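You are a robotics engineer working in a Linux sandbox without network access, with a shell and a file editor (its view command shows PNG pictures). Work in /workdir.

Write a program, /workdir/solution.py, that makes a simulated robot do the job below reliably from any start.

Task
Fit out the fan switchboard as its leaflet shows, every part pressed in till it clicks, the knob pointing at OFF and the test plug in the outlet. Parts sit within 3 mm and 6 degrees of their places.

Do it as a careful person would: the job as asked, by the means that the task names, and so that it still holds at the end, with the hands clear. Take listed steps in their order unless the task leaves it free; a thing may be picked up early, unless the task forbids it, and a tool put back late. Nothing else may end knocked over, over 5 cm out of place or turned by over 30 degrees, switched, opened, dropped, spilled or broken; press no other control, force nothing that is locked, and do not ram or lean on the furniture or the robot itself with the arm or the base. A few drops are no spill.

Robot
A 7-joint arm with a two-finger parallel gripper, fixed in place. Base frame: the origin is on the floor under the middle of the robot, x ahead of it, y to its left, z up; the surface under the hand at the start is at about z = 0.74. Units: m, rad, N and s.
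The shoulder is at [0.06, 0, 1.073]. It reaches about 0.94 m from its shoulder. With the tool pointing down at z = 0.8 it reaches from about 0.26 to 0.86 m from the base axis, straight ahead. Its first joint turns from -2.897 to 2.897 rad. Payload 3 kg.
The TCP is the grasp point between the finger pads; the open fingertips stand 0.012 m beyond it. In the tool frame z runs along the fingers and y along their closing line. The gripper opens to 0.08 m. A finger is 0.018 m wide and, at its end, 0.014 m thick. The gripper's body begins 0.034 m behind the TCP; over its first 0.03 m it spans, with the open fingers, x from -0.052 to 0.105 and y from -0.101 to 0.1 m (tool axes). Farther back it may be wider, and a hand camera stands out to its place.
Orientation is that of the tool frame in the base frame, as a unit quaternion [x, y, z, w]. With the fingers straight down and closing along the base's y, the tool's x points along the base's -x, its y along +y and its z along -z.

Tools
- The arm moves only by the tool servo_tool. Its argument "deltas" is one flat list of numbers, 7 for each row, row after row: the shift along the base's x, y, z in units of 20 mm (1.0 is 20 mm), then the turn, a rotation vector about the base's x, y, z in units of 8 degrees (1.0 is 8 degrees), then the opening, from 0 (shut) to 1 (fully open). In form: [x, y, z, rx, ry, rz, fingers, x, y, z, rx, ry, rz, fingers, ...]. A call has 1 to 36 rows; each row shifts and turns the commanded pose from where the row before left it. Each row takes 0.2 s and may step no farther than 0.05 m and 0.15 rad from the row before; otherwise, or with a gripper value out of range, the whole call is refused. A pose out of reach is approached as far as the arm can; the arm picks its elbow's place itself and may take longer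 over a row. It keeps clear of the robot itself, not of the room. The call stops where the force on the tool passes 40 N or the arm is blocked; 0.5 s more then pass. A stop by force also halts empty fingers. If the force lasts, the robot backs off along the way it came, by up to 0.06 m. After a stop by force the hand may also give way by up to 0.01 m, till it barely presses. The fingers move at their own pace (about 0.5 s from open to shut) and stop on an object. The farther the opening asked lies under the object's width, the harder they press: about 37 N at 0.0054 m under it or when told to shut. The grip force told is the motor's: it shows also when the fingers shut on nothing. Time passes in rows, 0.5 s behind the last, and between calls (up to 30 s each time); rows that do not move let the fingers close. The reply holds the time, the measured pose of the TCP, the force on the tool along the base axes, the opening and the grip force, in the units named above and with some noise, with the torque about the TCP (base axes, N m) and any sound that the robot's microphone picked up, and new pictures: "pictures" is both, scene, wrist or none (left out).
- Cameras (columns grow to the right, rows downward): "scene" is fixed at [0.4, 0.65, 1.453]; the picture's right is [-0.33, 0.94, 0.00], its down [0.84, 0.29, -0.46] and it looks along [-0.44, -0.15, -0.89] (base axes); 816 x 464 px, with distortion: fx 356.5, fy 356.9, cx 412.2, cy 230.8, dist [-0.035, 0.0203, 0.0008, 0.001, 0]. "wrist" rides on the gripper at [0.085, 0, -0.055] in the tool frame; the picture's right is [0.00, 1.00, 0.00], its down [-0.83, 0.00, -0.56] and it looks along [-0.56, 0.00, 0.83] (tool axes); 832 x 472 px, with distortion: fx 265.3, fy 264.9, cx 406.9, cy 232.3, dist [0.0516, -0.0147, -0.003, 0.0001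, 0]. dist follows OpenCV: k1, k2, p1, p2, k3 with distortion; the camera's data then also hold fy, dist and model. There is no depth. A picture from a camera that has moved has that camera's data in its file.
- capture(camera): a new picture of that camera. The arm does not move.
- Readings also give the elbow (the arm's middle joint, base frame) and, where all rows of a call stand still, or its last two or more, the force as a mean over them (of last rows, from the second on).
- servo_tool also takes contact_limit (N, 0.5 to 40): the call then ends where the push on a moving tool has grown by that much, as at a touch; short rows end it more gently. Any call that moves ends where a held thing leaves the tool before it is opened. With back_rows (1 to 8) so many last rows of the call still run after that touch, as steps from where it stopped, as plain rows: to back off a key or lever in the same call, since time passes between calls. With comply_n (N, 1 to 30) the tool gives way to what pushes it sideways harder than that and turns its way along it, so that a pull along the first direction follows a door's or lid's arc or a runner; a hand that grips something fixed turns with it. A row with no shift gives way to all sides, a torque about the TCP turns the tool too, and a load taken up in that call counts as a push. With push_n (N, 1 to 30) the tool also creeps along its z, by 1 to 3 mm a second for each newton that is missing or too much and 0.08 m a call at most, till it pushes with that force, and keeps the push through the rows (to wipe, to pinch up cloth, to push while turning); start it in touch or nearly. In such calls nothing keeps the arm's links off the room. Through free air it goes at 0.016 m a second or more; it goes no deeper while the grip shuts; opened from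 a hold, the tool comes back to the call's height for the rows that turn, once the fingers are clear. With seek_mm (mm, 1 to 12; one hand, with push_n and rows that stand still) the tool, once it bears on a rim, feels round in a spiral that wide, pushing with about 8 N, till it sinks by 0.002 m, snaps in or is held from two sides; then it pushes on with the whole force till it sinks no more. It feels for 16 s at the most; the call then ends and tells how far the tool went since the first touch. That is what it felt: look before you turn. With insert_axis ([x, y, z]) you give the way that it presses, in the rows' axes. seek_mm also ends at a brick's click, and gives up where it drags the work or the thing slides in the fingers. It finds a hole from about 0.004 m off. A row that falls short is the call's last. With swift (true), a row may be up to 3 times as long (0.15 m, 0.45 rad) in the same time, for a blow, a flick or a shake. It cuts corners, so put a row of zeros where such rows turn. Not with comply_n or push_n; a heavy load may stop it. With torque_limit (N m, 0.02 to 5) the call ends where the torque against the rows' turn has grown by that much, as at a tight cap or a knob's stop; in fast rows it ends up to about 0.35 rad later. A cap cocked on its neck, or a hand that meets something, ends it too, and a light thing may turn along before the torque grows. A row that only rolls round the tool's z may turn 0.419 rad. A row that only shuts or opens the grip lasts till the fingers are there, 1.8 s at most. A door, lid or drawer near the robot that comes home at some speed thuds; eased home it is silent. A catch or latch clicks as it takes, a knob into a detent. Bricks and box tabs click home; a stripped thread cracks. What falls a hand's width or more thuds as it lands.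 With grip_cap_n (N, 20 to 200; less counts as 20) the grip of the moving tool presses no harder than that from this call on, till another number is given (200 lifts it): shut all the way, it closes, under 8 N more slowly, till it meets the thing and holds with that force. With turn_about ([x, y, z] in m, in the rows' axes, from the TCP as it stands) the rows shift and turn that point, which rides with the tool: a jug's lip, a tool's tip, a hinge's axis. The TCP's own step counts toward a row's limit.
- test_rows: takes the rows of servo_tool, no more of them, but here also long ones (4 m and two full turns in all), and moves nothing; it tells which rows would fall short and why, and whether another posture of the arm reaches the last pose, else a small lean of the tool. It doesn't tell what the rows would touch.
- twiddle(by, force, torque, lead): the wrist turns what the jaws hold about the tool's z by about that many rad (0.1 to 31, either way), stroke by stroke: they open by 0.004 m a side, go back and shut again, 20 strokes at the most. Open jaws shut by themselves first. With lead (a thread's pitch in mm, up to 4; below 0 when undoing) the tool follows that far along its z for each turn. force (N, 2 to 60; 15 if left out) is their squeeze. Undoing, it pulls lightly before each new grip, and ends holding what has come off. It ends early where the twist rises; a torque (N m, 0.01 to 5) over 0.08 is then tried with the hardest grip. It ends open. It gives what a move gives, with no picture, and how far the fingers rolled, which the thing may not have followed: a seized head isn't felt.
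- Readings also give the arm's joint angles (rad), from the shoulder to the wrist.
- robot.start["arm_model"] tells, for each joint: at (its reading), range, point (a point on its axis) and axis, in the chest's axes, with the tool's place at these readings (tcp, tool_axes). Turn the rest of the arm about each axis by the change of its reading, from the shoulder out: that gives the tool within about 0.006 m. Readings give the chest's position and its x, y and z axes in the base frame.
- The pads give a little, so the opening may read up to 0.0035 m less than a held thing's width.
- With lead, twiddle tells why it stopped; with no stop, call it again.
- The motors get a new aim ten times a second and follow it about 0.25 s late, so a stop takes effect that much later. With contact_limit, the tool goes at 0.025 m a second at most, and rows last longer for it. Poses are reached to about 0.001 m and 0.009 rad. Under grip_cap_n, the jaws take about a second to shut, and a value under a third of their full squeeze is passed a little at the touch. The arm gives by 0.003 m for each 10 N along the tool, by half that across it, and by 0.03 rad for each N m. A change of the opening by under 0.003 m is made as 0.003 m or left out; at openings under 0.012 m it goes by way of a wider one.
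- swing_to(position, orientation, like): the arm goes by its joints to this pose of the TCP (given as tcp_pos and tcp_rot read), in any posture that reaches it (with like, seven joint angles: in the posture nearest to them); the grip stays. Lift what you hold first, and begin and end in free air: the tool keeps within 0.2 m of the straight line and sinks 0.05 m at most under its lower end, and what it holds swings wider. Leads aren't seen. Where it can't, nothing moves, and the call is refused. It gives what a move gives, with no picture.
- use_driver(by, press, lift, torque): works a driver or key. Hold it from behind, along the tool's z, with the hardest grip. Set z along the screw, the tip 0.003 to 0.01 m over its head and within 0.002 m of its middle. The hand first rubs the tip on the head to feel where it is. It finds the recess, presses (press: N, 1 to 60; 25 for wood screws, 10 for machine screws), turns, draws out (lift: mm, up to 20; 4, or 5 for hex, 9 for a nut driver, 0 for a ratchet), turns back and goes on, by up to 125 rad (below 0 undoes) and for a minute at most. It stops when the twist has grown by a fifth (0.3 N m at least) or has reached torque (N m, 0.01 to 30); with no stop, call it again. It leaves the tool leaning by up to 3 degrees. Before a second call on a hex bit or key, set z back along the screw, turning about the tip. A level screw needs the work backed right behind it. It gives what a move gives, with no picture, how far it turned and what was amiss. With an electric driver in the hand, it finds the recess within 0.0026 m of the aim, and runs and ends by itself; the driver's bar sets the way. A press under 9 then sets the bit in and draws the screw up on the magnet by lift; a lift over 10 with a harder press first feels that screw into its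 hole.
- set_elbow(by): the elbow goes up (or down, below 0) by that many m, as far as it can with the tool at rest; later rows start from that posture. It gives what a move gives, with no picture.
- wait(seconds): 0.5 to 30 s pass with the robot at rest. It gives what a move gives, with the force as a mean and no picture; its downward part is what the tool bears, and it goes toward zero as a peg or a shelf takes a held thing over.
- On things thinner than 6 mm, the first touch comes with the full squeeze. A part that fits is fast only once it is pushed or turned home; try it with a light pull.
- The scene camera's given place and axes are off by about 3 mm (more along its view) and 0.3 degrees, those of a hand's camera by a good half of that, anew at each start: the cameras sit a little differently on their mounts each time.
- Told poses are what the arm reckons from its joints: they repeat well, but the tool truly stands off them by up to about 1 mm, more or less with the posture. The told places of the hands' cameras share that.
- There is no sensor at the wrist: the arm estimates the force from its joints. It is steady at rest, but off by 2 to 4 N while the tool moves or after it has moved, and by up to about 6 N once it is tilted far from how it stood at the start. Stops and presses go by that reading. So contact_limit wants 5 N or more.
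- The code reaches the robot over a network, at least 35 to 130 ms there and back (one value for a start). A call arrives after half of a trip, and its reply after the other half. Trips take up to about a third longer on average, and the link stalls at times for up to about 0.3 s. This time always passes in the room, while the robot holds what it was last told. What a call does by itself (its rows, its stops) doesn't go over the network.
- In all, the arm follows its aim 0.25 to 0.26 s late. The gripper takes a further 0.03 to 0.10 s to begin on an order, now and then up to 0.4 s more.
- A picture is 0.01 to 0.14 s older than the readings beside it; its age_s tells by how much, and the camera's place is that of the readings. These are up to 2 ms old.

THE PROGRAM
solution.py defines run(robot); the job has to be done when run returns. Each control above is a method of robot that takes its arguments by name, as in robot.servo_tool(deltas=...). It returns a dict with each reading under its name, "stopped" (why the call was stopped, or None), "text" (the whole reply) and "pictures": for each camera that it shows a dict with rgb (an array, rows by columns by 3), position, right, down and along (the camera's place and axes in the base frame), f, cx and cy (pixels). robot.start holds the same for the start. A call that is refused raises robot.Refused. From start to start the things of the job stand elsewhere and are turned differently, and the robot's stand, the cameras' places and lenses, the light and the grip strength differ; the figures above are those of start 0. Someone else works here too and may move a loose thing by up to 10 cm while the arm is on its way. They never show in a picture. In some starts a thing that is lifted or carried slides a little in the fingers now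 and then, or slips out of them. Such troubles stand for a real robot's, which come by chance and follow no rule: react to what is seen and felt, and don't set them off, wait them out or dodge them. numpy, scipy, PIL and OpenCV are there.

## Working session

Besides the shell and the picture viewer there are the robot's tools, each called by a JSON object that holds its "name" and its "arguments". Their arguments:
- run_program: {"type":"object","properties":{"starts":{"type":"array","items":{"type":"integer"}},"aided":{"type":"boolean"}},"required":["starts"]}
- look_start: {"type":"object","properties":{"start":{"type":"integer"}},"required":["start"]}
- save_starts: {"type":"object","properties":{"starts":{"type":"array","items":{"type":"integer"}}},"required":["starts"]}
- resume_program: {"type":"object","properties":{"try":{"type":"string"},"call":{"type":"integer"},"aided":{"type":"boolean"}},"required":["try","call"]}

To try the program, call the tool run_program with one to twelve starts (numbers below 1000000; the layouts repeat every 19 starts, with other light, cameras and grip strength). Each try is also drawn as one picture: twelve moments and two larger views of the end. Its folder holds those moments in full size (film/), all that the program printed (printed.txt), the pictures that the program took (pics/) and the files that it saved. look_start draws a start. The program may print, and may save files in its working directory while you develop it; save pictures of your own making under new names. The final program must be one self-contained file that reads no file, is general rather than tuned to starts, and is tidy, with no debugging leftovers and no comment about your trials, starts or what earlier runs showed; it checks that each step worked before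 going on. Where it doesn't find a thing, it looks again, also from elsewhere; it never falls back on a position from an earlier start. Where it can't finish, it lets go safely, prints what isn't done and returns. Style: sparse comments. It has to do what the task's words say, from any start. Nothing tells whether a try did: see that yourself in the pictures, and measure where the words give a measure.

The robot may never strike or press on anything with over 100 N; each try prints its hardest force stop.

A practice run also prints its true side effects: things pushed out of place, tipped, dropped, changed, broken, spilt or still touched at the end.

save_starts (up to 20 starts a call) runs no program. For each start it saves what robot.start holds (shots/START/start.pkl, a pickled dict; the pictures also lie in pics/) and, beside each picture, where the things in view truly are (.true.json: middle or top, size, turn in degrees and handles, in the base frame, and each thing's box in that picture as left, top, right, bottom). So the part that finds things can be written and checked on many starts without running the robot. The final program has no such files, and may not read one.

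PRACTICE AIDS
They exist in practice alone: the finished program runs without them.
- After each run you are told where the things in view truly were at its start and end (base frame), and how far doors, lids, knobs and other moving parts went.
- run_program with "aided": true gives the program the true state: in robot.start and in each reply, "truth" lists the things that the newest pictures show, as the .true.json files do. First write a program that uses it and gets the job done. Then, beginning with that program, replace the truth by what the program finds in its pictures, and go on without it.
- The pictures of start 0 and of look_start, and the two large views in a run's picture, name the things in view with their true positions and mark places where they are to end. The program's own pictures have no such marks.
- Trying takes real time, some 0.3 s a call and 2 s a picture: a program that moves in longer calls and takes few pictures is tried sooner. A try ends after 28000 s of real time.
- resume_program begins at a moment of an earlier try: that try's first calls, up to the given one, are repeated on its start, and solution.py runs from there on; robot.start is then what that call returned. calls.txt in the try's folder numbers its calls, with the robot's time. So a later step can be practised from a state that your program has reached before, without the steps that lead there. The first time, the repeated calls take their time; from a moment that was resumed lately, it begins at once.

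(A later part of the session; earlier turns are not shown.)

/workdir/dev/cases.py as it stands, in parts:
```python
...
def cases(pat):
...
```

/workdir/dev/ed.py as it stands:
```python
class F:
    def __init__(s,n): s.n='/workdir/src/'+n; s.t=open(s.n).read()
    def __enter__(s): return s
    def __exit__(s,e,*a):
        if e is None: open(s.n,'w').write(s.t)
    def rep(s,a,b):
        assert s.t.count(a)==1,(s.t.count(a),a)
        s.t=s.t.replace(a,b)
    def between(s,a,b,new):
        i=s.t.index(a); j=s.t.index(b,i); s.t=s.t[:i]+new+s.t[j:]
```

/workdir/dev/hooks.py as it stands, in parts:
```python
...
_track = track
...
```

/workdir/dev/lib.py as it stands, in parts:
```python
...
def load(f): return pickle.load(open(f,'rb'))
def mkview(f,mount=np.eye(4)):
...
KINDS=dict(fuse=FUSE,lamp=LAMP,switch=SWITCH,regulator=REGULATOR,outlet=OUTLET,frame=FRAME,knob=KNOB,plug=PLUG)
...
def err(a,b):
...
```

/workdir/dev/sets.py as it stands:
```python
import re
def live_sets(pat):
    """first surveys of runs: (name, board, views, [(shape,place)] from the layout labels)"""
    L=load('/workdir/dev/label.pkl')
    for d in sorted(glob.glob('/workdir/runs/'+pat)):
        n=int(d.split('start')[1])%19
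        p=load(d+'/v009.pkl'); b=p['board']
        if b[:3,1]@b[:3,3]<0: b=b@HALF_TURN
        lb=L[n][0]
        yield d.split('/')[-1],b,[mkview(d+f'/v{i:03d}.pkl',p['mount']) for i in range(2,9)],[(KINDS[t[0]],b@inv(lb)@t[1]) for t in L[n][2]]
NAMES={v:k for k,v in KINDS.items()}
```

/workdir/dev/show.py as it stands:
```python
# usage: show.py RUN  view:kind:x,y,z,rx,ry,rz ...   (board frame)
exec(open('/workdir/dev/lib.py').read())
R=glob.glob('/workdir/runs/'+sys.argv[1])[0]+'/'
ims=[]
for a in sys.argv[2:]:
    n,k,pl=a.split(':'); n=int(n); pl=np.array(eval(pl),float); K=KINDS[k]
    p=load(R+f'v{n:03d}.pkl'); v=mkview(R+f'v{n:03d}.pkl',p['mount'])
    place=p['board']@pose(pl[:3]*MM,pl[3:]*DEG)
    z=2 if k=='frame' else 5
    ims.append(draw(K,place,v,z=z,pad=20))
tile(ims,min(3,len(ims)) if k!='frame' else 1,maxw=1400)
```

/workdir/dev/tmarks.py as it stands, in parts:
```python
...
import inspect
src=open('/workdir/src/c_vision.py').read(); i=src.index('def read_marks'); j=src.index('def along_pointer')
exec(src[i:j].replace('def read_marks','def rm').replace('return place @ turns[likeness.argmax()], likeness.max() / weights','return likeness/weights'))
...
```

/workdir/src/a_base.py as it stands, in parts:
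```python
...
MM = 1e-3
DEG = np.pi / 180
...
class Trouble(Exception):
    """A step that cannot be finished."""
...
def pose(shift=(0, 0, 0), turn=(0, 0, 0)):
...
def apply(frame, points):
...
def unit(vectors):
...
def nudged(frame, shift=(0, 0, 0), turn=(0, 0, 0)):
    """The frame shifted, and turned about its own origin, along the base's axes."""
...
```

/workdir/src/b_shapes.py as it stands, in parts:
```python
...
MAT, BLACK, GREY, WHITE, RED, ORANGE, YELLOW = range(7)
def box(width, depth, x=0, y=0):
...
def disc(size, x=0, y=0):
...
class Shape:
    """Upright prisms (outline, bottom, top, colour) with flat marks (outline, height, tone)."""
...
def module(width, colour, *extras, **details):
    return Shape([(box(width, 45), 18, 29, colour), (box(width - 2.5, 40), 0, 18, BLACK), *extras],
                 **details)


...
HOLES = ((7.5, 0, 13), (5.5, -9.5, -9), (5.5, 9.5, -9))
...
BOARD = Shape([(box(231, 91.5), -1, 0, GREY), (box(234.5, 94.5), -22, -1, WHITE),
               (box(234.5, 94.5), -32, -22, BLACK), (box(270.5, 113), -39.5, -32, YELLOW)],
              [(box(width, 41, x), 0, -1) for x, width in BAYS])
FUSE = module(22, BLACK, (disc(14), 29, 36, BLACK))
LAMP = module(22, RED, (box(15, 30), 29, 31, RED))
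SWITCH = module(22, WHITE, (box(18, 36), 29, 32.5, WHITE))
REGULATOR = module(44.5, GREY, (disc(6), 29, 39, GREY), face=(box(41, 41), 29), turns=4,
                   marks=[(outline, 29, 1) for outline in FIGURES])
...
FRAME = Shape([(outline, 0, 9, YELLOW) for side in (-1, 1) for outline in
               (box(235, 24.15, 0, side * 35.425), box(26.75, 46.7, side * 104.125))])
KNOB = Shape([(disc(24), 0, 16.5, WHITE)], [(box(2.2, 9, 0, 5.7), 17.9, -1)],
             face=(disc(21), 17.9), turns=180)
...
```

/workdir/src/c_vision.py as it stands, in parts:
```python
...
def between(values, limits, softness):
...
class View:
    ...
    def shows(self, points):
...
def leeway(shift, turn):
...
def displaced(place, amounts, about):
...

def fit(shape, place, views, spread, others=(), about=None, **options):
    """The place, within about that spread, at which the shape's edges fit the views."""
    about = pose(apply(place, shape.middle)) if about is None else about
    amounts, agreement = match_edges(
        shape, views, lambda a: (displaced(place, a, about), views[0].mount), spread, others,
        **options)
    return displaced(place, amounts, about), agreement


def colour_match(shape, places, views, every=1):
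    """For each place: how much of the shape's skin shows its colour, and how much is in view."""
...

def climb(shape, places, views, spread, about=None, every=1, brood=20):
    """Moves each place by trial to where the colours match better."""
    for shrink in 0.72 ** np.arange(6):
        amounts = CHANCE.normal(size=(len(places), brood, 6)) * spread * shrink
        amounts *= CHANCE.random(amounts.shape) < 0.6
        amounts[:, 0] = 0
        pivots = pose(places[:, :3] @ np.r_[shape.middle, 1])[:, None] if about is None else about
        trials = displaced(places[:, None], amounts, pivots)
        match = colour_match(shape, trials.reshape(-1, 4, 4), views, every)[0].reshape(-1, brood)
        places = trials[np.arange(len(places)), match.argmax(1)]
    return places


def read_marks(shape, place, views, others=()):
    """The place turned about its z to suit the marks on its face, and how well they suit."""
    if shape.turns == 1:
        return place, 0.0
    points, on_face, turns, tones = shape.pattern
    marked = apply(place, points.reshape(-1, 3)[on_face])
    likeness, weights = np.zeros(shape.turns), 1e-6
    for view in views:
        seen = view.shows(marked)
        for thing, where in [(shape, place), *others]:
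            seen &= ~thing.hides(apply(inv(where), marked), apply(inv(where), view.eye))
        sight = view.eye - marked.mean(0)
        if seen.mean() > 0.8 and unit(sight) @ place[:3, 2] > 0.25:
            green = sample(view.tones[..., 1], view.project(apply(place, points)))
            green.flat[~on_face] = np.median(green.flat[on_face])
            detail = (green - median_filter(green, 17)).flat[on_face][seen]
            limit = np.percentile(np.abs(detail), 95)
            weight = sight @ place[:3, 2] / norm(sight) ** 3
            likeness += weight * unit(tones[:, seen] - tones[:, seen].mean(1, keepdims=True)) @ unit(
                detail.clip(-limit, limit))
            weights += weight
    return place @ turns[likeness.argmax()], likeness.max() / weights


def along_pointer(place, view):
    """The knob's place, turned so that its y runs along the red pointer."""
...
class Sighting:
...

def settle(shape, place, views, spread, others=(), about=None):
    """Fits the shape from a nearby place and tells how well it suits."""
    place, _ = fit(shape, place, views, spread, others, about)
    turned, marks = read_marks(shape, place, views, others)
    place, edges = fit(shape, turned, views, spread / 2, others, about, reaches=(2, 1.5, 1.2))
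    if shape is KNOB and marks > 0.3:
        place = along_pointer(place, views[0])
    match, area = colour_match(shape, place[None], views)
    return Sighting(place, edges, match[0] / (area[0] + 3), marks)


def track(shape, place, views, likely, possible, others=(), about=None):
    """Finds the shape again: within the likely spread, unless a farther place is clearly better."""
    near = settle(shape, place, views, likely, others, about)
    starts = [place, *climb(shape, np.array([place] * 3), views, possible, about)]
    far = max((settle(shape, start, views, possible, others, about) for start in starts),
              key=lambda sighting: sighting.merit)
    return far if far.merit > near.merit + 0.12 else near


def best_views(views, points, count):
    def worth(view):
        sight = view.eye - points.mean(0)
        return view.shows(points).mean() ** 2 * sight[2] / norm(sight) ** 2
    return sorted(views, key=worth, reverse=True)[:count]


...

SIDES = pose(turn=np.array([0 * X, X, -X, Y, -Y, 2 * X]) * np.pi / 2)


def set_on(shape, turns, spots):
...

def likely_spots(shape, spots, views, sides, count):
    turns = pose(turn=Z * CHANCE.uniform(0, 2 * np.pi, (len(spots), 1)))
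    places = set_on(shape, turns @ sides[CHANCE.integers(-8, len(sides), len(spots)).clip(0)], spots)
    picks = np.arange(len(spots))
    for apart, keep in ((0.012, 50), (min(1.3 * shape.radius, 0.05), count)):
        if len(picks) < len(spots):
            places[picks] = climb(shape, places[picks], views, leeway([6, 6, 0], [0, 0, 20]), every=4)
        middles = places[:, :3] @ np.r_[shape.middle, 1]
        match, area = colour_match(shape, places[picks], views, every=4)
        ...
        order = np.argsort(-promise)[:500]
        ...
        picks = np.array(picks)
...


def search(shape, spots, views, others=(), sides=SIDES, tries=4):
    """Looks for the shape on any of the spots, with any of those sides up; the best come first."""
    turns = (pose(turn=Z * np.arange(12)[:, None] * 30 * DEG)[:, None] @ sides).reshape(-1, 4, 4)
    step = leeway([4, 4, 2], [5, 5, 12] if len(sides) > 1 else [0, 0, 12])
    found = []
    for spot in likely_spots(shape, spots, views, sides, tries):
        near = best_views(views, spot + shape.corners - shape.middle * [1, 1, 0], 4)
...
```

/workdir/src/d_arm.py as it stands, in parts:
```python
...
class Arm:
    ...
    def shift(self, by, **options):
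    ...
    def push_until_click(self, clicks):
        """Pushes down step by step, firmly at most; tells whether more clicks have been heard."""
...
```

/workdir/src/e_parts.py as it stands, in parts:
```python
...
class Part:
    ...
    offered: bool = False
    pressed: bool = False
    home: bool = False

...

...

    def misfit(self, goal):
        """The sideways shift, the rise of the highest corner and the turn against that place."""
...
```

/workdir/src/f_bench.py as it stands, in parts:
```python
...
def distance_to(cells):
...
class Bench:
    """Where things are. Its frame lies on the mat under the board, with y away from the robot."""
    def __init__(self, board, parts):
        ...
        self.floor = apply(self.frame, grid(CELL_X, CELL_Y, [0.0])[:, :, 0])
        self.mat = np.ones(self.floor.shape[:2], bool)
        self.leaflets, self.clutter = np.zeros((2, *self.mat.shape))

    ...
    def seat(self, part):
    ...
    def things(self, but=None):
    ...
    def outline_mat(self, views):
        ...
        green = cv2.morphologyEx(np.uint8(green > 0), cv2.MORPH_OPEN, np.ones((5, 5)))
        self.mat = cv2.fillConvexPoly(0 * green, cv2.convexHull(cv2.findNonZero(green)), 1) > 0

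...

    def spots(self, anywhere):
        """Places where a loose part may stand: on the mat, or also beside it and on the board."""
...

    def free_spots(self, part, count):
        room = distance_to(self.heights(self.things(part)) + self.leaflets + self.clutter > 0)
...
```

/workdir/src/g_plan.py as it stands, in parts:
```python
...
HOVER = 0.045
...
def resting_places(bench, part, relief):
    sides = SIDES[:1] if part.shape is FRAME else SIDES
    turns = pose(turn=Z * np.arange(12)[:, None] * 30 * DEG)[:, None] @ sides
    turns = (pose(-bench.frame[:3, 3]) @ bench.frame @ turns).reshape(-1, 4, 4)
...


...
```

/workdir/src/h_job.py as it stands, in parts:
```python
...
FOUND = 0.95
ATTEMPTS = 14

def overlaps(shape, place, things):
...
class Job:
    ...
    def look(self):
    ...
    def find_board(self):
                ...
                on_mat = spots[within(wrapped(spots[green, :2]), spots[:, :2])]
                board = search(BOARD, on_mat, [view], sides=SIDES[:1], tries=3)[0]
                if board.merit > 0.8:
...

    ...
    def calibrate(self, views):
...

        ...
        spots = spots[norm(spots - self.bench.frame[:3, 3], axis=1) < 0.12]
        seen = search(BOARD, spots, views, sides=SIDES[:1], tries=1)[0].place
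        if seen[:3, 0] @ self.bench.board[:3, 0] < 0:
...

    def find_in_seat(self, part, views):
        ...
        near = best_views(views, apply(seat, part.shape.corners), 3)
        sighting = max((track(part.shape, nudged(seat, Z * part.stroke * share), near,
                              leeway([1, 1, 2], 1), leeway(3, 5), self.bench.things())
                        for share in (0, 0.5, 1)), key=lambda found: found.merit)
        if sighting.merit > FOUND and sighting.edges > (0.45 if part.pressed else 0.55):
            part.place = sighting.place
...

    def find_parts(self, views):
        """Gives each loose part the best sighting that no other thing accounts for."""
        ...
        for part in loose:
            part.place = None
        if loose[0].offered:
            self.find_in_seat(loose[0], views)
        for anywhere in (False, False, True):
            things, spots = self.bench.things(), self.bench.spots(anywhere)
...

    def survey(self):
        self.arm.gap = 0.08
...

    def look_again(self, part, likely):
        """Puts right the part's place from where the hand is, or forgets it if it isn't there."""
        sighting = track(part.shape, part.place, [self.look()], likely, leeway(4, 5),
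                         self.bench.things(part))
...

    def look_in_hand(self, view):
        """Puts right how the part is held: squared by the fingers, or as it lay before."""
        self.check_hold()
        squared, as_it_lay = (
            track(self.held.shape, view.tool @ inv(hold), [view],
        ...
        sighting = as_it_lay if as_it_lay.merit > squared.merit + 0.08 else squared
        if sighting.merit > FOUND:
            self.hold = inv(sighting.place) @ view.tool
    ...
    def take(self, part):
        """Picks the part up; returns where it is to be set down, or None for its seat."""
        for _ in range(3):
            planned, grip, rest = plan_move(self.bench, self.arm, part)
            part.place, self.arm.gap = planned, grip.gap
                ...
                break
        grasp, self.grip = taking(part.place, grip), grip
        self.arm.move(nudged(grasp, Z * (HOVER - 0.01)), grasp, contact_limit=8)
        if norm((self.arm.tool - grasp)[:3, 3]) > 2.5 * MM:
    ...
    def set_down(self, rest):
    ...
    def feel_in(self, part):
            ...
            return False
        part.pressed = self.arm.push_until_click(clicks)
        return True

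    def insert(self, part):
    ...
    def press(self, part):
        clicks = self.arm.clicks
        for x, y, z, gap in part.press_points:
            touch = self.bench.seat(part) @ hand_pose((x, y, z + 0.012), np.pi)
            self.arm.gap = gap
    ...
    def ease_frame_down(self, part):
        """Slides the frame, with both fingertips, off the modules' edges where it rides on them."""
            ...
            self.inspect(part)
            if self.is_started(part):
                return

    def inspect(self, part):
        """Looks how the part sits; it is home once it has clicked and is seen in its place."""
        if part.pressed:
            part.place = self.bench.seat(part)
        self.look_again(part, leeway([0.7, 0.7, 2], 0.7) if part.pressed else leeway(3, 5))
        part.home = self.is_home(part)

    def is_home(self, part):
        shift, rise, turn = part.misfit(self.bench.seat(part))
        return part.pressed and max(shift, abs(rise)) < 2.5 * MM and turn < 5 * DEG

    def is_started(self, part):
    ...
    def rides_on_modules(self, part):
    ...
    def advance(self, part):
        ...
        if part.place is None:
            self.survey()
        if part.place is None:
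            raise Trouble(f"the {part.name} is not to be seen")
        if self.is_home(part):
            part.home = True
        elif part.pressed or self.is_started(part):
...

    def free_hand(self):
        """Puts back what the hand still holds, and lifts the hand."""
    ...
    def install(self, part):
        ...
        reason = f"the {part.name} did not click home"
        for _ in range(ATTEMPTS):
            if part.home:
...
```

```bash
cd /workdir && cat > dev/tshape.py <<'E'
exec(open('/workdir/dev/lib.py').read()); exec(open('/workdir/dev/cases.py').read())
kind=sys.argv[1]
def mk(P):
    hw,hl,h0,h1,bw,bl,b0,ew,el,e1=P
    col=dict(fuse=BLACK,lamp=RED,switch=WHITE,regulator=GREY,outlet=WHITE)[kind]
    ex=[] if kind=='outlet' else [(disc(ew) if kind in('fuse','regulator') else box(ew,el),h1,e1,col)]
    return Shape([(box(hw,hl),h0,h1,col),(box(bw,bl),b0,h0,BLACK)]+ex,marks=[(disc(*h),h1,-1) for h in HOLES] if kind=='outlet' else [])
P=np.array(dict(fuse=[22,45,18,29,19.5,40,0,14,0,36],lamp=[22,45,18,29,19.5,40,0,15,30,31],switch=[22,45,18,29,19.5,40,0,18,36,32.5],regulator=[44.5,45,18,29,42,40,0,6,0,39],outlet=[44.5,45,18,29,42,40,0,0,0,0])[kind],float)
C=[]
for d,n,part,stage,pl,mv,e,c,m in cases('01[789]*'):
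    if part!=kind or e<.45 or stage=='inspect' or norm(mv[:3])>4 or '018_start5' in d: continue
    p=load(d+f'/v{n:03d}.pkl'); v=mkview(d+f'/v{n:03d}.pkl',p['mount']); v.usable; v.rgb=None
    C.append([v,p['board']@pose(pl[:3]*MM,pl[3:]*DEG),stage!='take'])
C=C[:30]
def score(P,keep=False):
    K=mk(P); es=[]
    for c in C:
        q,e=fit(K,c[1],[c[0]],leeway(1,.4),reaches=(3,1.5,1.2)); es.append(e)
        if keep: c[1]=q
    es=np.array(es); h=np.array([c[2] for c in C]); return es.mean(),es[h].mean(),es[~h].mean()
best=score(P,True); print(len(C),best)
for step in (.7,.7,.35):
    for i in (0,2,3,4,5,7,8,9):
        if P[i]==0: continue
        for s in (step,-step):
            Q=P.copy(); Q[i]+=s; r=score(Q)
            if r[0]>best[0]+.003: P=Q; best=score(P,True); break
    print(kind,P,np.array(best),flush=True)
E
export OMP_NUM_THREADS=1; (python3 dev/tshape.py fuse; python3 dev/tshape.py lamp; python3 dev/tshape.py outlet) > /tmp/a.txt 2>&1 & (python3 dev/tshape.py switch; python3 dev/tshape.py regulator) > /tmp/b.txt 2>&1; wait; cat /tmp/a.txt /tmp/b.txt
```

```text
29 (np.float64(0.6808703482679861), np.float64(0.6454642959659023), np.float64(0.7139159970832645))
fuse [21.3 45.  18.  29.  19.5 40.   0.  14.   0.  36.7] [0.74 0.7  0.77]
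fuse [21.3 45.  18.  29.  19.5 40.   0.  14.   0.  36. ] [0.75 0.7  0.79]
fuse [21.3  45.   18.   29.   19.5  40.    0.   14.35  0.   36.35] [0.76 0.73 0.8 ]
26 (np.float64(0.7446952839548348), np.float64(0.7053305829638068), np.float64(0.7840599849458629))
lamp [21.3 45.  18.  29.  18.8 40.   0.  15.  30.  31. ] [0.79 0.78 0.81]
lamp [21.3 45.  18.  29.  19.5 40.   0.  15.  30.  31. ] [0.8  0.77 0.83]
lamp [21.3  45.   17.65 29.   19.5  40.    0.   15.   30.   31.  ] [0.81 0.78 0.84]
21 (np.float64(0.874072173052519), np.float64(0.7953399231986495), np.float64(0.9456469456469456))
outlet [44.5 45.  18.  28.3 42.  40.   0.   0.   0.   0. ] [0.89 0.84 0.94]
outlet [44.5 45.  18.  28.3 42.  40.   0.   0.   0.   0. ] [0.89 0.84 0.94]
outlet [44.85 45.   17.65 28.3  42.   40.    0.    0.    0.    0.  ] [0.91 0.85 0.96]
30 (np.float64(0.7750133995716767), np.float64(0.7575621209643894), np.float64(0.7924646781789639))
switch [22.  45.  18.  29.  19.5 40.   0.  18.  36.  32.5] [0.78 0.76 0.79]
switch [22.  45.  18.  29.  19.5 40.   0.  18.  36.  32.5] [0.78 0.76 0.79]
switch [21.65 45.   17.65 29.   19.5  40.35  0.   18.   36.   32.5 ] [0.8 0.8 0.8]
30 (np.float64(0.7329448162051931), np.float64(0.6713603568706167), np.float64(0.7740011224282439))
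regulator [44.5 45.  18.7 29.7 41.3 40.7  0.   6.   0.  39. ] [0.77 0.74 0.79]
regulator [44.5 45.  18.7 29.7 41.3 40.7  0.   6.   0.  39. ] [0.77 0.74 0.79]
regulator [44.5 45.  18.7 29.7 41.3 40.7  0.   6.   0.  39. ] [0.77 0.74 0.79]
```

```bash
cd /workdir && python3 - <<'E'
exec(open('/workdir/dev/ed.py').read())
with F('b_shapes.py') as f:
    f.rep('''    return Shape([(box(width, 45), 18, 29, colour), (box(width - 2.5, 40), 0, 18, BLACK), *extras],
                 **details)''','''    head, body = (box(width, 45), 17.8, 29, colour), (box(width - 2.2, 40), 0, 17.8, BLACK)
    return Shape([head, body, *extras], **details)''')
    f.rep("module(22, BLACK, (disc(14), 29, 36, BLACK))","module(21.4, BLACK, (disc(14.4), 29, 36.3, BLACK))")
    f.rep("module(22, RED","module(21.4, RED")
    f.rep("module(22, WHITE","module(21.6, WHITE")
    f.rep("module(44.5, GREY","module(44.2, GREY")
with F('c_vision.py') as f:
    f.rep("def fit(shape, place, views, spread, others=(), about=None, **options):","def fit(shape, place, views, spread, others=(), tool=None, **options):")
    f.rep('''    about = pose(apply(place, shape.middle)) if about is None else about
''','''    about = pose(apply(place, shape.middle)) if tool is None else tool
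''')
    f.rep('''    """The place, within about that spread, at which the shape's edges fit the views."""''','''    """The place, within about that spread, at which the shape's edges fit the views.

    The spread is along the base's axes, or along those of the tool that holds the shape."""''')
    f.rep("def climb(shape, places, views, spread, about=None,","def climb(shape, places, views, spread, tool=None,")
    f.rep("[:, None] if about is None else about","[:, None] if tool is None else tool")
    f.between('def settle(','def best_views','''def settle(shape, place, views, spread, others=(), tool=None):
    """Fits the shape from a nearby place and tells how well it suits."""
    place, _ = fit(shape, place, views, spread, others, tool)
    marks = 0.0
    if tool is None and shape.face:
        place, marks = read_marks(shape, place, views, others)
    place, edges = fit(shape, place, views, spread / 2, others, tool, reaches=(2, 1.5, 1.2))
    if shape is KNOB and unit(views[0].eye - place[:3, 3]) @ place[:3, 2] > 0.4:
        place = along_pointer(place, views[0])
    match, area = colour_match(shape, place[None], views)
    return Sighting(place, edges, match[0] / (area[0] + 3), marks)


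def track(shape, places, views, likely, possible, others=(), tool=None):
    """Finds the shape again, within the likely spread of the first place if it can.

    A later place has to suit better, and one within the possible spread clearly better."""
    near = [settle(shape, place, views, likely, others, tool) for place in places]
    starts = np.array([places[0], places[-1], places[-1]])
    far = [settle(shape, start, views, possible, others, tool)
           for start in (places[0], *climb(shape, starts, views, possible, tool))]
    doubts = [0] + [0.05] * (len(near) - 1) + [0.15] * len(far)
    return max(zip(near + far, doubts), key=lambda pair: pair[0].merit - pair[1])[0]


''')
    f.rep('''    if shape.turns == 1:
        return place, 0.0
''','')
with F('h_job.py') as f:
    f.between('        squared, as_it_lay = (','        if sighting.merit > FOUND:','''        sighting = track(self.held.shape, view.tool @ inv([self.grip.tool, self.hold]), [view],
                         leeway([1.5, 1, 0.7], [0.25, 0.25, 0.3]), leeway([4, 1, 4], [1.5, 8, 1.5]),
                         tool=view.tool)
''')
    f.rep("track(part.shape, part.place, [self.look()]","track(part.shape, [part.place], [self.look()]")
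    f.between("        sighting = max((track(part.shape, nudged(seat","        if sighting.merit > FOUND and",'''        sighting = track(part.shape, [nudged(seat, Z * part.stroke * share) for share in (0, 0.5, 1)],
                         near, leeway([1, 1, 2], 1), leeway(3, 5), self.bench.things())
''')
E
python3 - <<'E'
s=open('/workdir/dev/hooks.py').read()
s=s.replace('''def track(shape, place, views, likely, possible, others=(), about=None):
    s = _track(shape, place, views, likely, possible, others, about)''','''def track(shape, places, views, likely, possible, others=(), tool=None):
    s = _track(shape, places, views, likely, possible, others, tool); place = places[0]''')
open('/workdir/dev/hooks.py','w').write(s)
E
cat > dev/thand.py <<'E'
exec(open('/workdir/dev/lib.py').read()); exec(open('/workdir/dev/cases.py').read())
rng=np.random.default_rng(1)
for kind in sys.argv[2:]:
  K=KINDS[kind]; rows=[]
  for d,n,part,stage,pl,mv,e,c,m in cases(sys.argv[1]):
    if part!=kind or stage!='line_up' or e<.45 or norm(mv[:3])>4 or norm(mv[3:])>5: continue
    p=load(d+f'/v{n:03d}.pkl'); v=mkview(d+f'/v{n:03d}.pkl',p['mount'])
    ref=p['board']@pose(pl[:3]*MM,pl[3:]*DEG); prior=ref@inv(pose(mv[:3]*MM,mv[3:]*DEG))
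    tr=lambda q: track(K,[q,q],[v],leeway([1.5,1,.7],[.25,.25,.3]),leeway([4,1,4],[1.5,8,1.5]),tool=v.tool)
    s0=tr(prior); r=[s0.edges,s0.colour,norm(err(s0.place,ref)[:2])]
    for k in range(2):
        a=rng.uniform(-1,1,6)*[5*MM,0,5*MM,0,8*DEG*k,0]
        s=tr(displaced(s0.place,a,v.tool)); er=err(s.place,s0.place); r+=[norm(er[:2]),norm(er[3:]),s.edges]
    rows.append(r)
  rows=np.array(rows); print(kind,len(rows),'edges',np.percentile(rows[:,0],[0,10,50]),'colour',np.percentile(rows[:,1],[0,50]),'drift max',rows[:,2].max().round(1))
  for k in range(2):
      bad=(rows[:,3+3*k]>2.5)|(rows[:,4+3*k]>4); print('    slip',k,'bad',bad.sum(),rows[bad,3+3*k:6+3*k].round(1).tolist())
E
export OMP_NUM_THREADS=1; python3 dev/thand.py '01[789]*' fuse lamp switch knob > /tmp/a.txt 2>&1 & python3 dev/thand.py '01[789]*' regulator outlet frame plug > /tmp/b.txt 2>&1; wait; cat /tmp/a.txt /tmp/b.txt
```

```text
fuse 14 edges [0.5  0.58 0.7 ] colour [0.74 0.93] drift max 1.4
    slip 0 bad 2 [[10.7, 14.3, 0.4], [4.7, 3.6, 0.5]]
    slip 1 bad 3 [[6.1, 5.5, 0.5], [6.3, 3.4, 0.4], [4.4, 1.4, 0.6]]
lamp 13 edges [0.56 0.62 0.78] colour [0.78 0.95] drift max 3.6
    slip 0 bad 4 [[7.7, 4.6, 0.5], [2.6, 10.5, 0.4], [5.0, 5.2, 0.6], [3.1, 2.9, 0.6]]
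    slip 1 bad 8 [[3.3, 1.3, 0.5], [4.8, 3.2, 0.5], [10.2, 6.8, 0.6], [1.6, 7.4, 0.6], [5.0, 5.1, 0.5], [0.2, 4.6, 0.6], [0.4, 4.7, 0.5], [5.5, 2.8, 0.5]]
switch 21 edges [0.53 0.66 0.73] colour [0.78 0.92] drift max 0.6
    slip 0 bad 4 [[4.2, 8.6, 0.5], [3.0, 6.8, 0.7], [1.7, 6.3, 0.6], [2.9, 15.1, 0.4]]
    slip 1 bad 3 [[9.4, 1.0, 0.4], [5.0, 0.6, 0.5], [3.0, 7.2, 0.7]]
knob 9 edges [0.6  0.66 0.73] colour [0.66 0.77] drift max 2.4
    slip 0 bad 7 [[3.5, 28.1, 0.4], [3.8, 89.0, 0.3], [1.7, 5.9, 0.5], [2.4, 11.4, 0.5], [5.4, 3.6, 0.7], [8.3, 78.9, 0.3], [2.7, 7.5, 0.5]]
    slip 1 bad 5 [[4.5, 3.7, 0.2], [1.9, 4.8, 0.3], [2.2, 7.7, 0.6], [3.2, 10.2, 0.7], [3.2, 9.5, 0.5]]
regulator 10 edges [0.49 0.5  0.61] colour [0.82 0.9 ] drift max 1.2
    slip 0 bad 4 [[14.0, 11.5, 0.3], [6.3, 0.0, 0.3], [5.2, 3.3, 0.3], [5.0, 13.6, 0.5]]
    slip 1 bad 5 [[3.6, 4.1, 0.3], [2.2, 4.5, 0.6], [3.7, 1.5, 0.5], [14.8, 10.9, 0.3], [5.6, 3.2, 0.5]]
outlet 10 edges [0.63 0.64 0.73] colour [0.77 0.88] drift max 0.6
    slip 0 bad 1 [[15.0, 13.6, 0.3]]
    slip 1 bad 1 [[0.3, 4.6, 0.5]]
frame 10 edges [0.46 0.59 0.75] colour [0.8  0.91] drift max 0.1
    slip 0 bad 2 [[3.8, 4.9, 0.4], [7.3, 3.0, 0.7]]
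    slip 1 bad 3 [[3.3, 0.1, 0.7], [4.0, 3.3, 0.7], [14.2, 6.0, 0.6]]
plug 9 edges [0.53 0.58 0.62] colour [0.54 0.61] drift max 1.0
    slip 0 bad 2 [[16.2, 5.6, 0.4], [2.9, 2.0, 0.4]]
    slip 1 bad 3 [[7.9, 1.5, 0.4], [2.0, 5.9, 0.3], [5.2, 2.0, 0.4]]
```

```bash
cd /workdir && python3 - <<'E'
exec(open('/workdir/dev/cases.py').read())
np.set_printoptions(precision=1,suppress=True)
C=[c for c in cases('01[789]*') if c[3] in('line_up','set_down')]
print(len(C))
for d,n,part,stage,pl,mv,e,c,m in C:
    if np.abs(mv[:3]).max()>2.4 or (np.abs(mv[3:5]).max()>2.5): print(d[-11:],n,part,stage,mv,e,c)
E
```

```text
121
/017_start0 39 plug set_down [ 2.9 -0.3  2.5 -1.  -2.8 -4.1] 0.36 0.62
/017_start0 42 plug set_down [ 4.7 -0.9  0.7 -0.3 -9.9 -1.1] 0.28 0.61
/017_start0 54 plug set_down [ -1.3   2.2  -8.3   1.4   1.2 -16.4] 0.18 0.86
/018_start2 22 regulator line_up [  -1.5   -0.2   -1.1   -7.7   -0.7 -179.6] 0.5 0.89
/018_start2 40 frame line_up [-0.5  0.7 -3.5  0.3 -0.8  0. ] 0.73 0.8
/018_start4 35 outlet line_up [ 2.7 -0.3 -0.6  0.3 -0.6  0.3] 0.82 0.83
/018_start5 10 fuse line_up [ 3.2  0.7 -1.3  1.3 -1.3  1. ] 0.57 0.95
/018_start5 13 fuse set_down [-1.3  1.7 -3.4  0.3  0.3  0.4] 0.67 0.93
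/018_start5 19 lamp line_up [ 2.1  1.5  2.6  1.3 -6.3 -0.1] 0.51 0.91
/018_start5 29 lamp line_up [0.  0.9 2.6 0.2 0.4 0.7] 0.67 0.96
019_start11 19 switch line_up [ 0.1 -0.7  0.   0.3 -2.6 -0.6] 0.88 0.92
/019_start5 19 switch line_up [-1.1 -1.2 -3.7 -0.9 -0.9  0.8] 0.84 0.91
/019_start5 25 regulator line_up [-12.8  -1.6  -5.7  -1.    7.2   0.7] 0.34 0.92
/019_start5 35 knob line_up [-0.5 -2.6  0.1 -0.  -0.   0.2] 0.71 0.81
/019_start6 24 lamp line_up [ 1.   0.4 -0.4 -0.1 -3.1  0.9] 0.7 0.94
/019_start6 35 regulator line_up [ -8.2  -1.2  -2.3 -11.6   7.4 -87.2] 0.39 0.93
/019_start6 39 regulator set_down [ -2.2  -6.7  -4.7 -13.2   4.3   6.1] 0.36 0.93
/019_start8 50 plug line_up [ 0.9  2.   0.9  4.4  1.2 -0.3] 0.64 0.78
```

```bash
cd /workdir && python3 - <<'E'
exec(open('/workdir/dev/ed.py').read())
with F('h_job.py') as f:
    f.between('        sighting = track(self.held.shape','        if sighting.merit > FOUND:','''        squared, as_it_lay = view.tool @ inv([self.grip.tool, self.hold])
        sighting = track(self.held.shape, [squared, nudged(squared, -Z * 4 * MM), as_it_lay], [view],
                         leeway([1.5, 1, 0.7], [0.25, 0.25, 0.3]), leeway([4, 1, 4], [1.5, 8, 1.5]),
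                         tool=view.tool)
''')
    f.rep('"""Puts right how the part is held: squared by the fingers, or as it lay before."""','"""Puts right how the part is held: squared by the fingers, slid down, or as it lay."""')
    f.rep('''                break
        grasp, self.grip''','''                break
        else:
            raise Trouble(f"the {part.name} is not seen the same way twice")
        grasp, self.grip''')
    f.rep('''        part.place = None
        if not -4''','''        part.place, part.pressed = None, False
        if not -4''')
    f.rep('''            part.pressed = self.arm.push_until_click(clicks)
            self.arm.shift(Z * HOVER)''','''            part.pressed |= self.arm.push_until_click(clicks)
            self.arm.shift(Z * HOVER)''')
    f.rep('''        """Looks how the part sits; it is home once it has clicked and is seen in its place."""
''','')
    f.rep('''        part.home = self.is_home(part)
''','''        if part.pressed and not self.is_home(part):
            raise Trouble(f"the {part.name} has clicked but is not seen in its place")
''')
    f.rep('''        shift, rise, turn = part.misfit(self.bench.seat(part))
        return part.pressed and max(shift, abs(rise)) < 2.5 * MM and turn < 5 * DEG''','''        shift, rise, turn = part.misfit(self.bench.seat(part))
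        return part.pressed and shift < 3 * MM and abs(rise) < 4.5 * MM and turn < 6 * DEG''')
    f.between('''        if self.is_home(part):
            part.home''','''    def free_hand''','''        if self.is_started(part):
            self.press(part)
        elif self.rides_on_modules(part):
            self.ease_frame_down(part)
        elif (rest := self.take(part)) is None:
            self.insert(part)
        else:
            self.set_down(rest)
        part.home = self.is_home(part)

''')
    f.between('        for anywhere in (False, False, True):','    def survey','''        sightings = []
        for spots, least in zip(self.bench.spots(), (1.3, 1.2, 1.1)):
            things = self.bench.things()
            for shape, place in things[1:]:
                spots = spots[norm(spots - apply(place, shape.middle), axis=1) > 0.025]
            for shape in dict.fromkeys(part.shape for part in loose if part.place is None):
                sightings += zip(repeat(shape), search(shape, spots, views, things))
            sightings.sort(key=lambda pair: -pair[1].merit - 10 * pair[0].radius)
            for shape, sighting in sightings:
                wanted = [part for part in loose if part.shape is shape and part.place is None]
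                if wanted and sighting.merit > least and not overlaps(
                        shape, sighting.place, self.bench.things()):
                    wanted[0].place = sighting.place

''')
    f.rep("search(BOARD, on_mat, [view], sides=SIDES[:1], tries=3)[0]","search(BOARD, on_mat, [view], tries=3)[0]")
    f.rep("search(BOARD, spots, views, sides=SIDES[:1], tries=1)[0]","search(BOARD, spots, views, tries=1)[0]")
with F('c_vision.py') as f:
    f.rep('''SIDES = pose(turn=np.array([0 * X, X, -X, Y, -Y, 2 * X]) * np.pi / 2)

''','''def ways_up(shape):
    """The turns that put each side down on which the shape may lie; upright comes first."""
    sides = pose(turn=np.array([0 * X, X, -X, Y, -Y, 2 * X]) * np.pi / 2)
    return sides[:1] if shape.radius > 0.1 else sides

''')
    f.rep('''def likely_spots(shape, spots, views, sides, count):
''','''def likely_spots(shape, spots, views, count):
    sides = ways_up(shape)
''')
    f.rep('''def search(shape, spots, views, others=(), sides=SIDES, tries=4):
    """Looks for the shape on any of the spots, with any of those sides up; the best come first."""
''','''def search(shape, spots, views, others=(), tries=4):
    """Looks for the shape on any of the spots, any way up; the best sightings come first."""
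    sides = ways_up(shape)
''')
    f.rep("likely_spots(shape, spots, views, sides, tries):","likely_spots(shape, spots, views, tries):")
    f.rep('''    return Sighting(place, edges, match[0] / (area[0] + 3), marks)''','''    in_view = sum(view.shows(apply(place, shape.corners)).mean() for view in views)
    return Sighting(place, edges, match[0] / (area[0] + 3) * min(4 * in_view / len(views), 1), marks)''')
with F('g_plan.py') as f:
    f.rep("    sides = SIDES[:1] if part.shape is FRAME else SIDES\n","    sides = ways_up(part.shape)\n")
with F('f_bench.py') as f:
    f.rep('''        self.mat = np.ones(self.floor.shape[:2], bool)
''','''        self.mat = self.bare = np.ones(self.floor.shape[:2], bool)
''')
    f.rep('''        self.mat = cv2.fillConvexPoly''','''        self.bare = green > 0
        self.mat = cv2.fillConvexPoly''')
    f.between('    def spots(self','    def free_spots','''    def spots(self):
        """Where loose parts may stand: on hidden patches of the mat, on all of it, or anywhere."""
        heights = self.heights(self.things()[:1])
        tops = self.floor + Z * heights[..., None]
        mat = self.mat & (heights < 0.03)
        patches = mat & ~self.bare & (distance_to(self.bare) < 0.03)
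        return [tops[::step, ::step][cells[::step, ::step]]
                for cells, step in ((patches, 2), (mat, 3), (distance_to(self.mat) < 0.09, 3))]

''')
E
cat > dev/tfind.py <<'E'
exec(open('/workdir/dev/lib.py').read()); exec(open('/workdir/dev/sets.py').read())
class Rb: start=dict(opening=.08)
_s=search; calls=[]
def search(shape,*a,**k):
    r=_s(shape,*a,**k); calls.append((shape,r)); return r
for name,board,vs,th in live_sets(sys.argv[1]):
    j=Job(Rb); j.bench=b=Bench(board,j.parts); b.outline_mat(vs); calls.clear(); t0=time.process_time()
    j.find_parts(vs); out=[]
    for q in j.parts:
        d=min([norm(apply(q.place,q.shape.middle)-apply(pl,k.middle)) for k,pl in th if k is q.shape] or [0]) if q.place is not None else 1
        m=[s for k,r in calls for s in r if s.place is q.place]
        out.append(f"{q.name.split()[-1][:3]}{m[0].merit if m else 0:.2f}"+('!!' if d>.005 else ''))
    fal=[(s.merit,NAMES[k]) for k,r in calls for s in r if not overlaps(k,s.place,b.things()) and all(norm(apply(s.place,k.middle)-apply(pl,kk.middle))>.02 for kk,pl in th)]
    print(name,*out,'searches',len(calls),'false %.2f %s'%max(fal,default=(0,'')),f'{time.process_time()-t0:.0f}s',flush=True)
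E
export OMP_NUM_THREADS=1; python3 dev/tfind.py '01[78]*' > /tmp/a.txt 2>&1 & python3 dev/tfind.py '019*' > /tmp/b.txt 2>&1; wait; cat /tmp/a.txt /tmp/b.txt
```

```text
017_start0 fus1.37 lam1.65 swi1.51 swi1.48 reg1.65 out1.88 fra1.87 kno1.87 plu1.27 searches 9 false 0.98 outlet 17s
017_start3 fus1.28 lam1.68 swi1.58 swi1.54 reg1.58 out2.01 fra1.85 kno1.64 plu1.65 searches 9 false 0.98 knob 16s
018_start1 fus1.54 lam1.59 swi1.56 swi1.50 reg1.61 out2.02 fra1.90 kno1.92 plu1.62 searches 10 false 0.76 frame 19s
018_start2 fus1.35 lam1.66 swi1.45 swi1.43 reg1.57 out1.89 fra1.84 kno1.83 plu1.62 searches 8 false 0.76 lamp 17s
018_start4 fus1.38 lam1.66 swi1.63 swi1.57 reg1.60 out1.92 fra1.87 kno1.89 plu1.77 searches 9 false 0.77 switch 16s
018_start5 fus1.29 lam1.48 swi1.44 swi1.40 reg1.74 out1.80 fra1.72 kno1.82 plu1.33 searches 10 false 1.17 knob 21s
019_start10 fus1.50 lam1.55 swi1.62 swi1.61 reg1.82 out2.00 fra1.78 kno1.91 plu1.81 searches 8 false 0.84 plug 16s
019_start11 fus1.64 lam1.64 swi1.66 swi1.65 reg1.69 out1.99 fra1.86 kno1.95 plu1.62 searches 8 false 1.12 knob 14s
019_start5 fus1.30 lam1.51 swi1.45 swi1.41 reg1.78 out1.80 fra1.76 kno1.80 plu1.40 searches 8 false 1.18 knob 16s
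019_start6 fus1.27 lam1.38 swi1.40 swi1.37 reg1.49 out1.77 fra1.64 kno1.70 plu1.62 searches 10 false 0.80 fuse 19s
019_start7 fus1.22 lam1.63 swi1.32 swi1.30 reg1.42 out1.69 fra1.84 kno1.90 plu1.72 searches 9 false 1.13 knob 17s
019_start8 fus1.30 lam1.44 swi1.35 swi1.30 reg1.68 out1.80 fra1.79 kno1.71 plu1.64 searches 10 false 1.04 frame 20s
```

```bash
cd /workdir && python3 - <<'E'
exec(open('/workdir/dev/ed.py').read())
with F('h_job.py') as f:
    f.rep('''            self.survey()
        if part.place is None:
            raise Trouble(f"the {part.name} is not to be seen")
        if self.is_started(part):
            self.press(part)''','''            self.survey()
            if part.place is None:
                raise Trouble(f"the {part.name} is not to be seen")
        elif self.is_started(part) and part.presses < 2:
            self.press(part)''')
    f.rep('''        shift, rise, turn = part.misfit(self.bench.seat(part))
        return part.pressed and shift < 3 * MM''','''        if not part.clicked:
            return False
        shift, rise, turn = part.misfit(self.bench.seat(part))
        return shift < 3 * MM''')
    f.rep('''        clicks = self.arm.clicks
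        for x, y, z, gap''','''        clicks = self.arm.clicks
        part.presses += 1
        for x, y, z, gap''')
    f.rep('''        for _ in range(3):
            planned, grip''','''        part.presses = 0
        for _ in range(4):
            planned, grip''')
    f.rep('ATTEMPTS = 14','STEPS_PER_PART = 24')
    f.rep('range(ATTEMPTS)','range(STEPS_PER_PART)')
    f.t=f.t.replace('part.pressed','part.clicked')
with F('e_parts.py') as f:
    f.rep("    pressed: bool = False\n","    presses: int = 0\n    clicked: bool = False\n")
E
sed -i 's/part.pressed/part.clicked/' dev/hooks.py; python3 dev/build.py hooks
```

```text
(no output)
```

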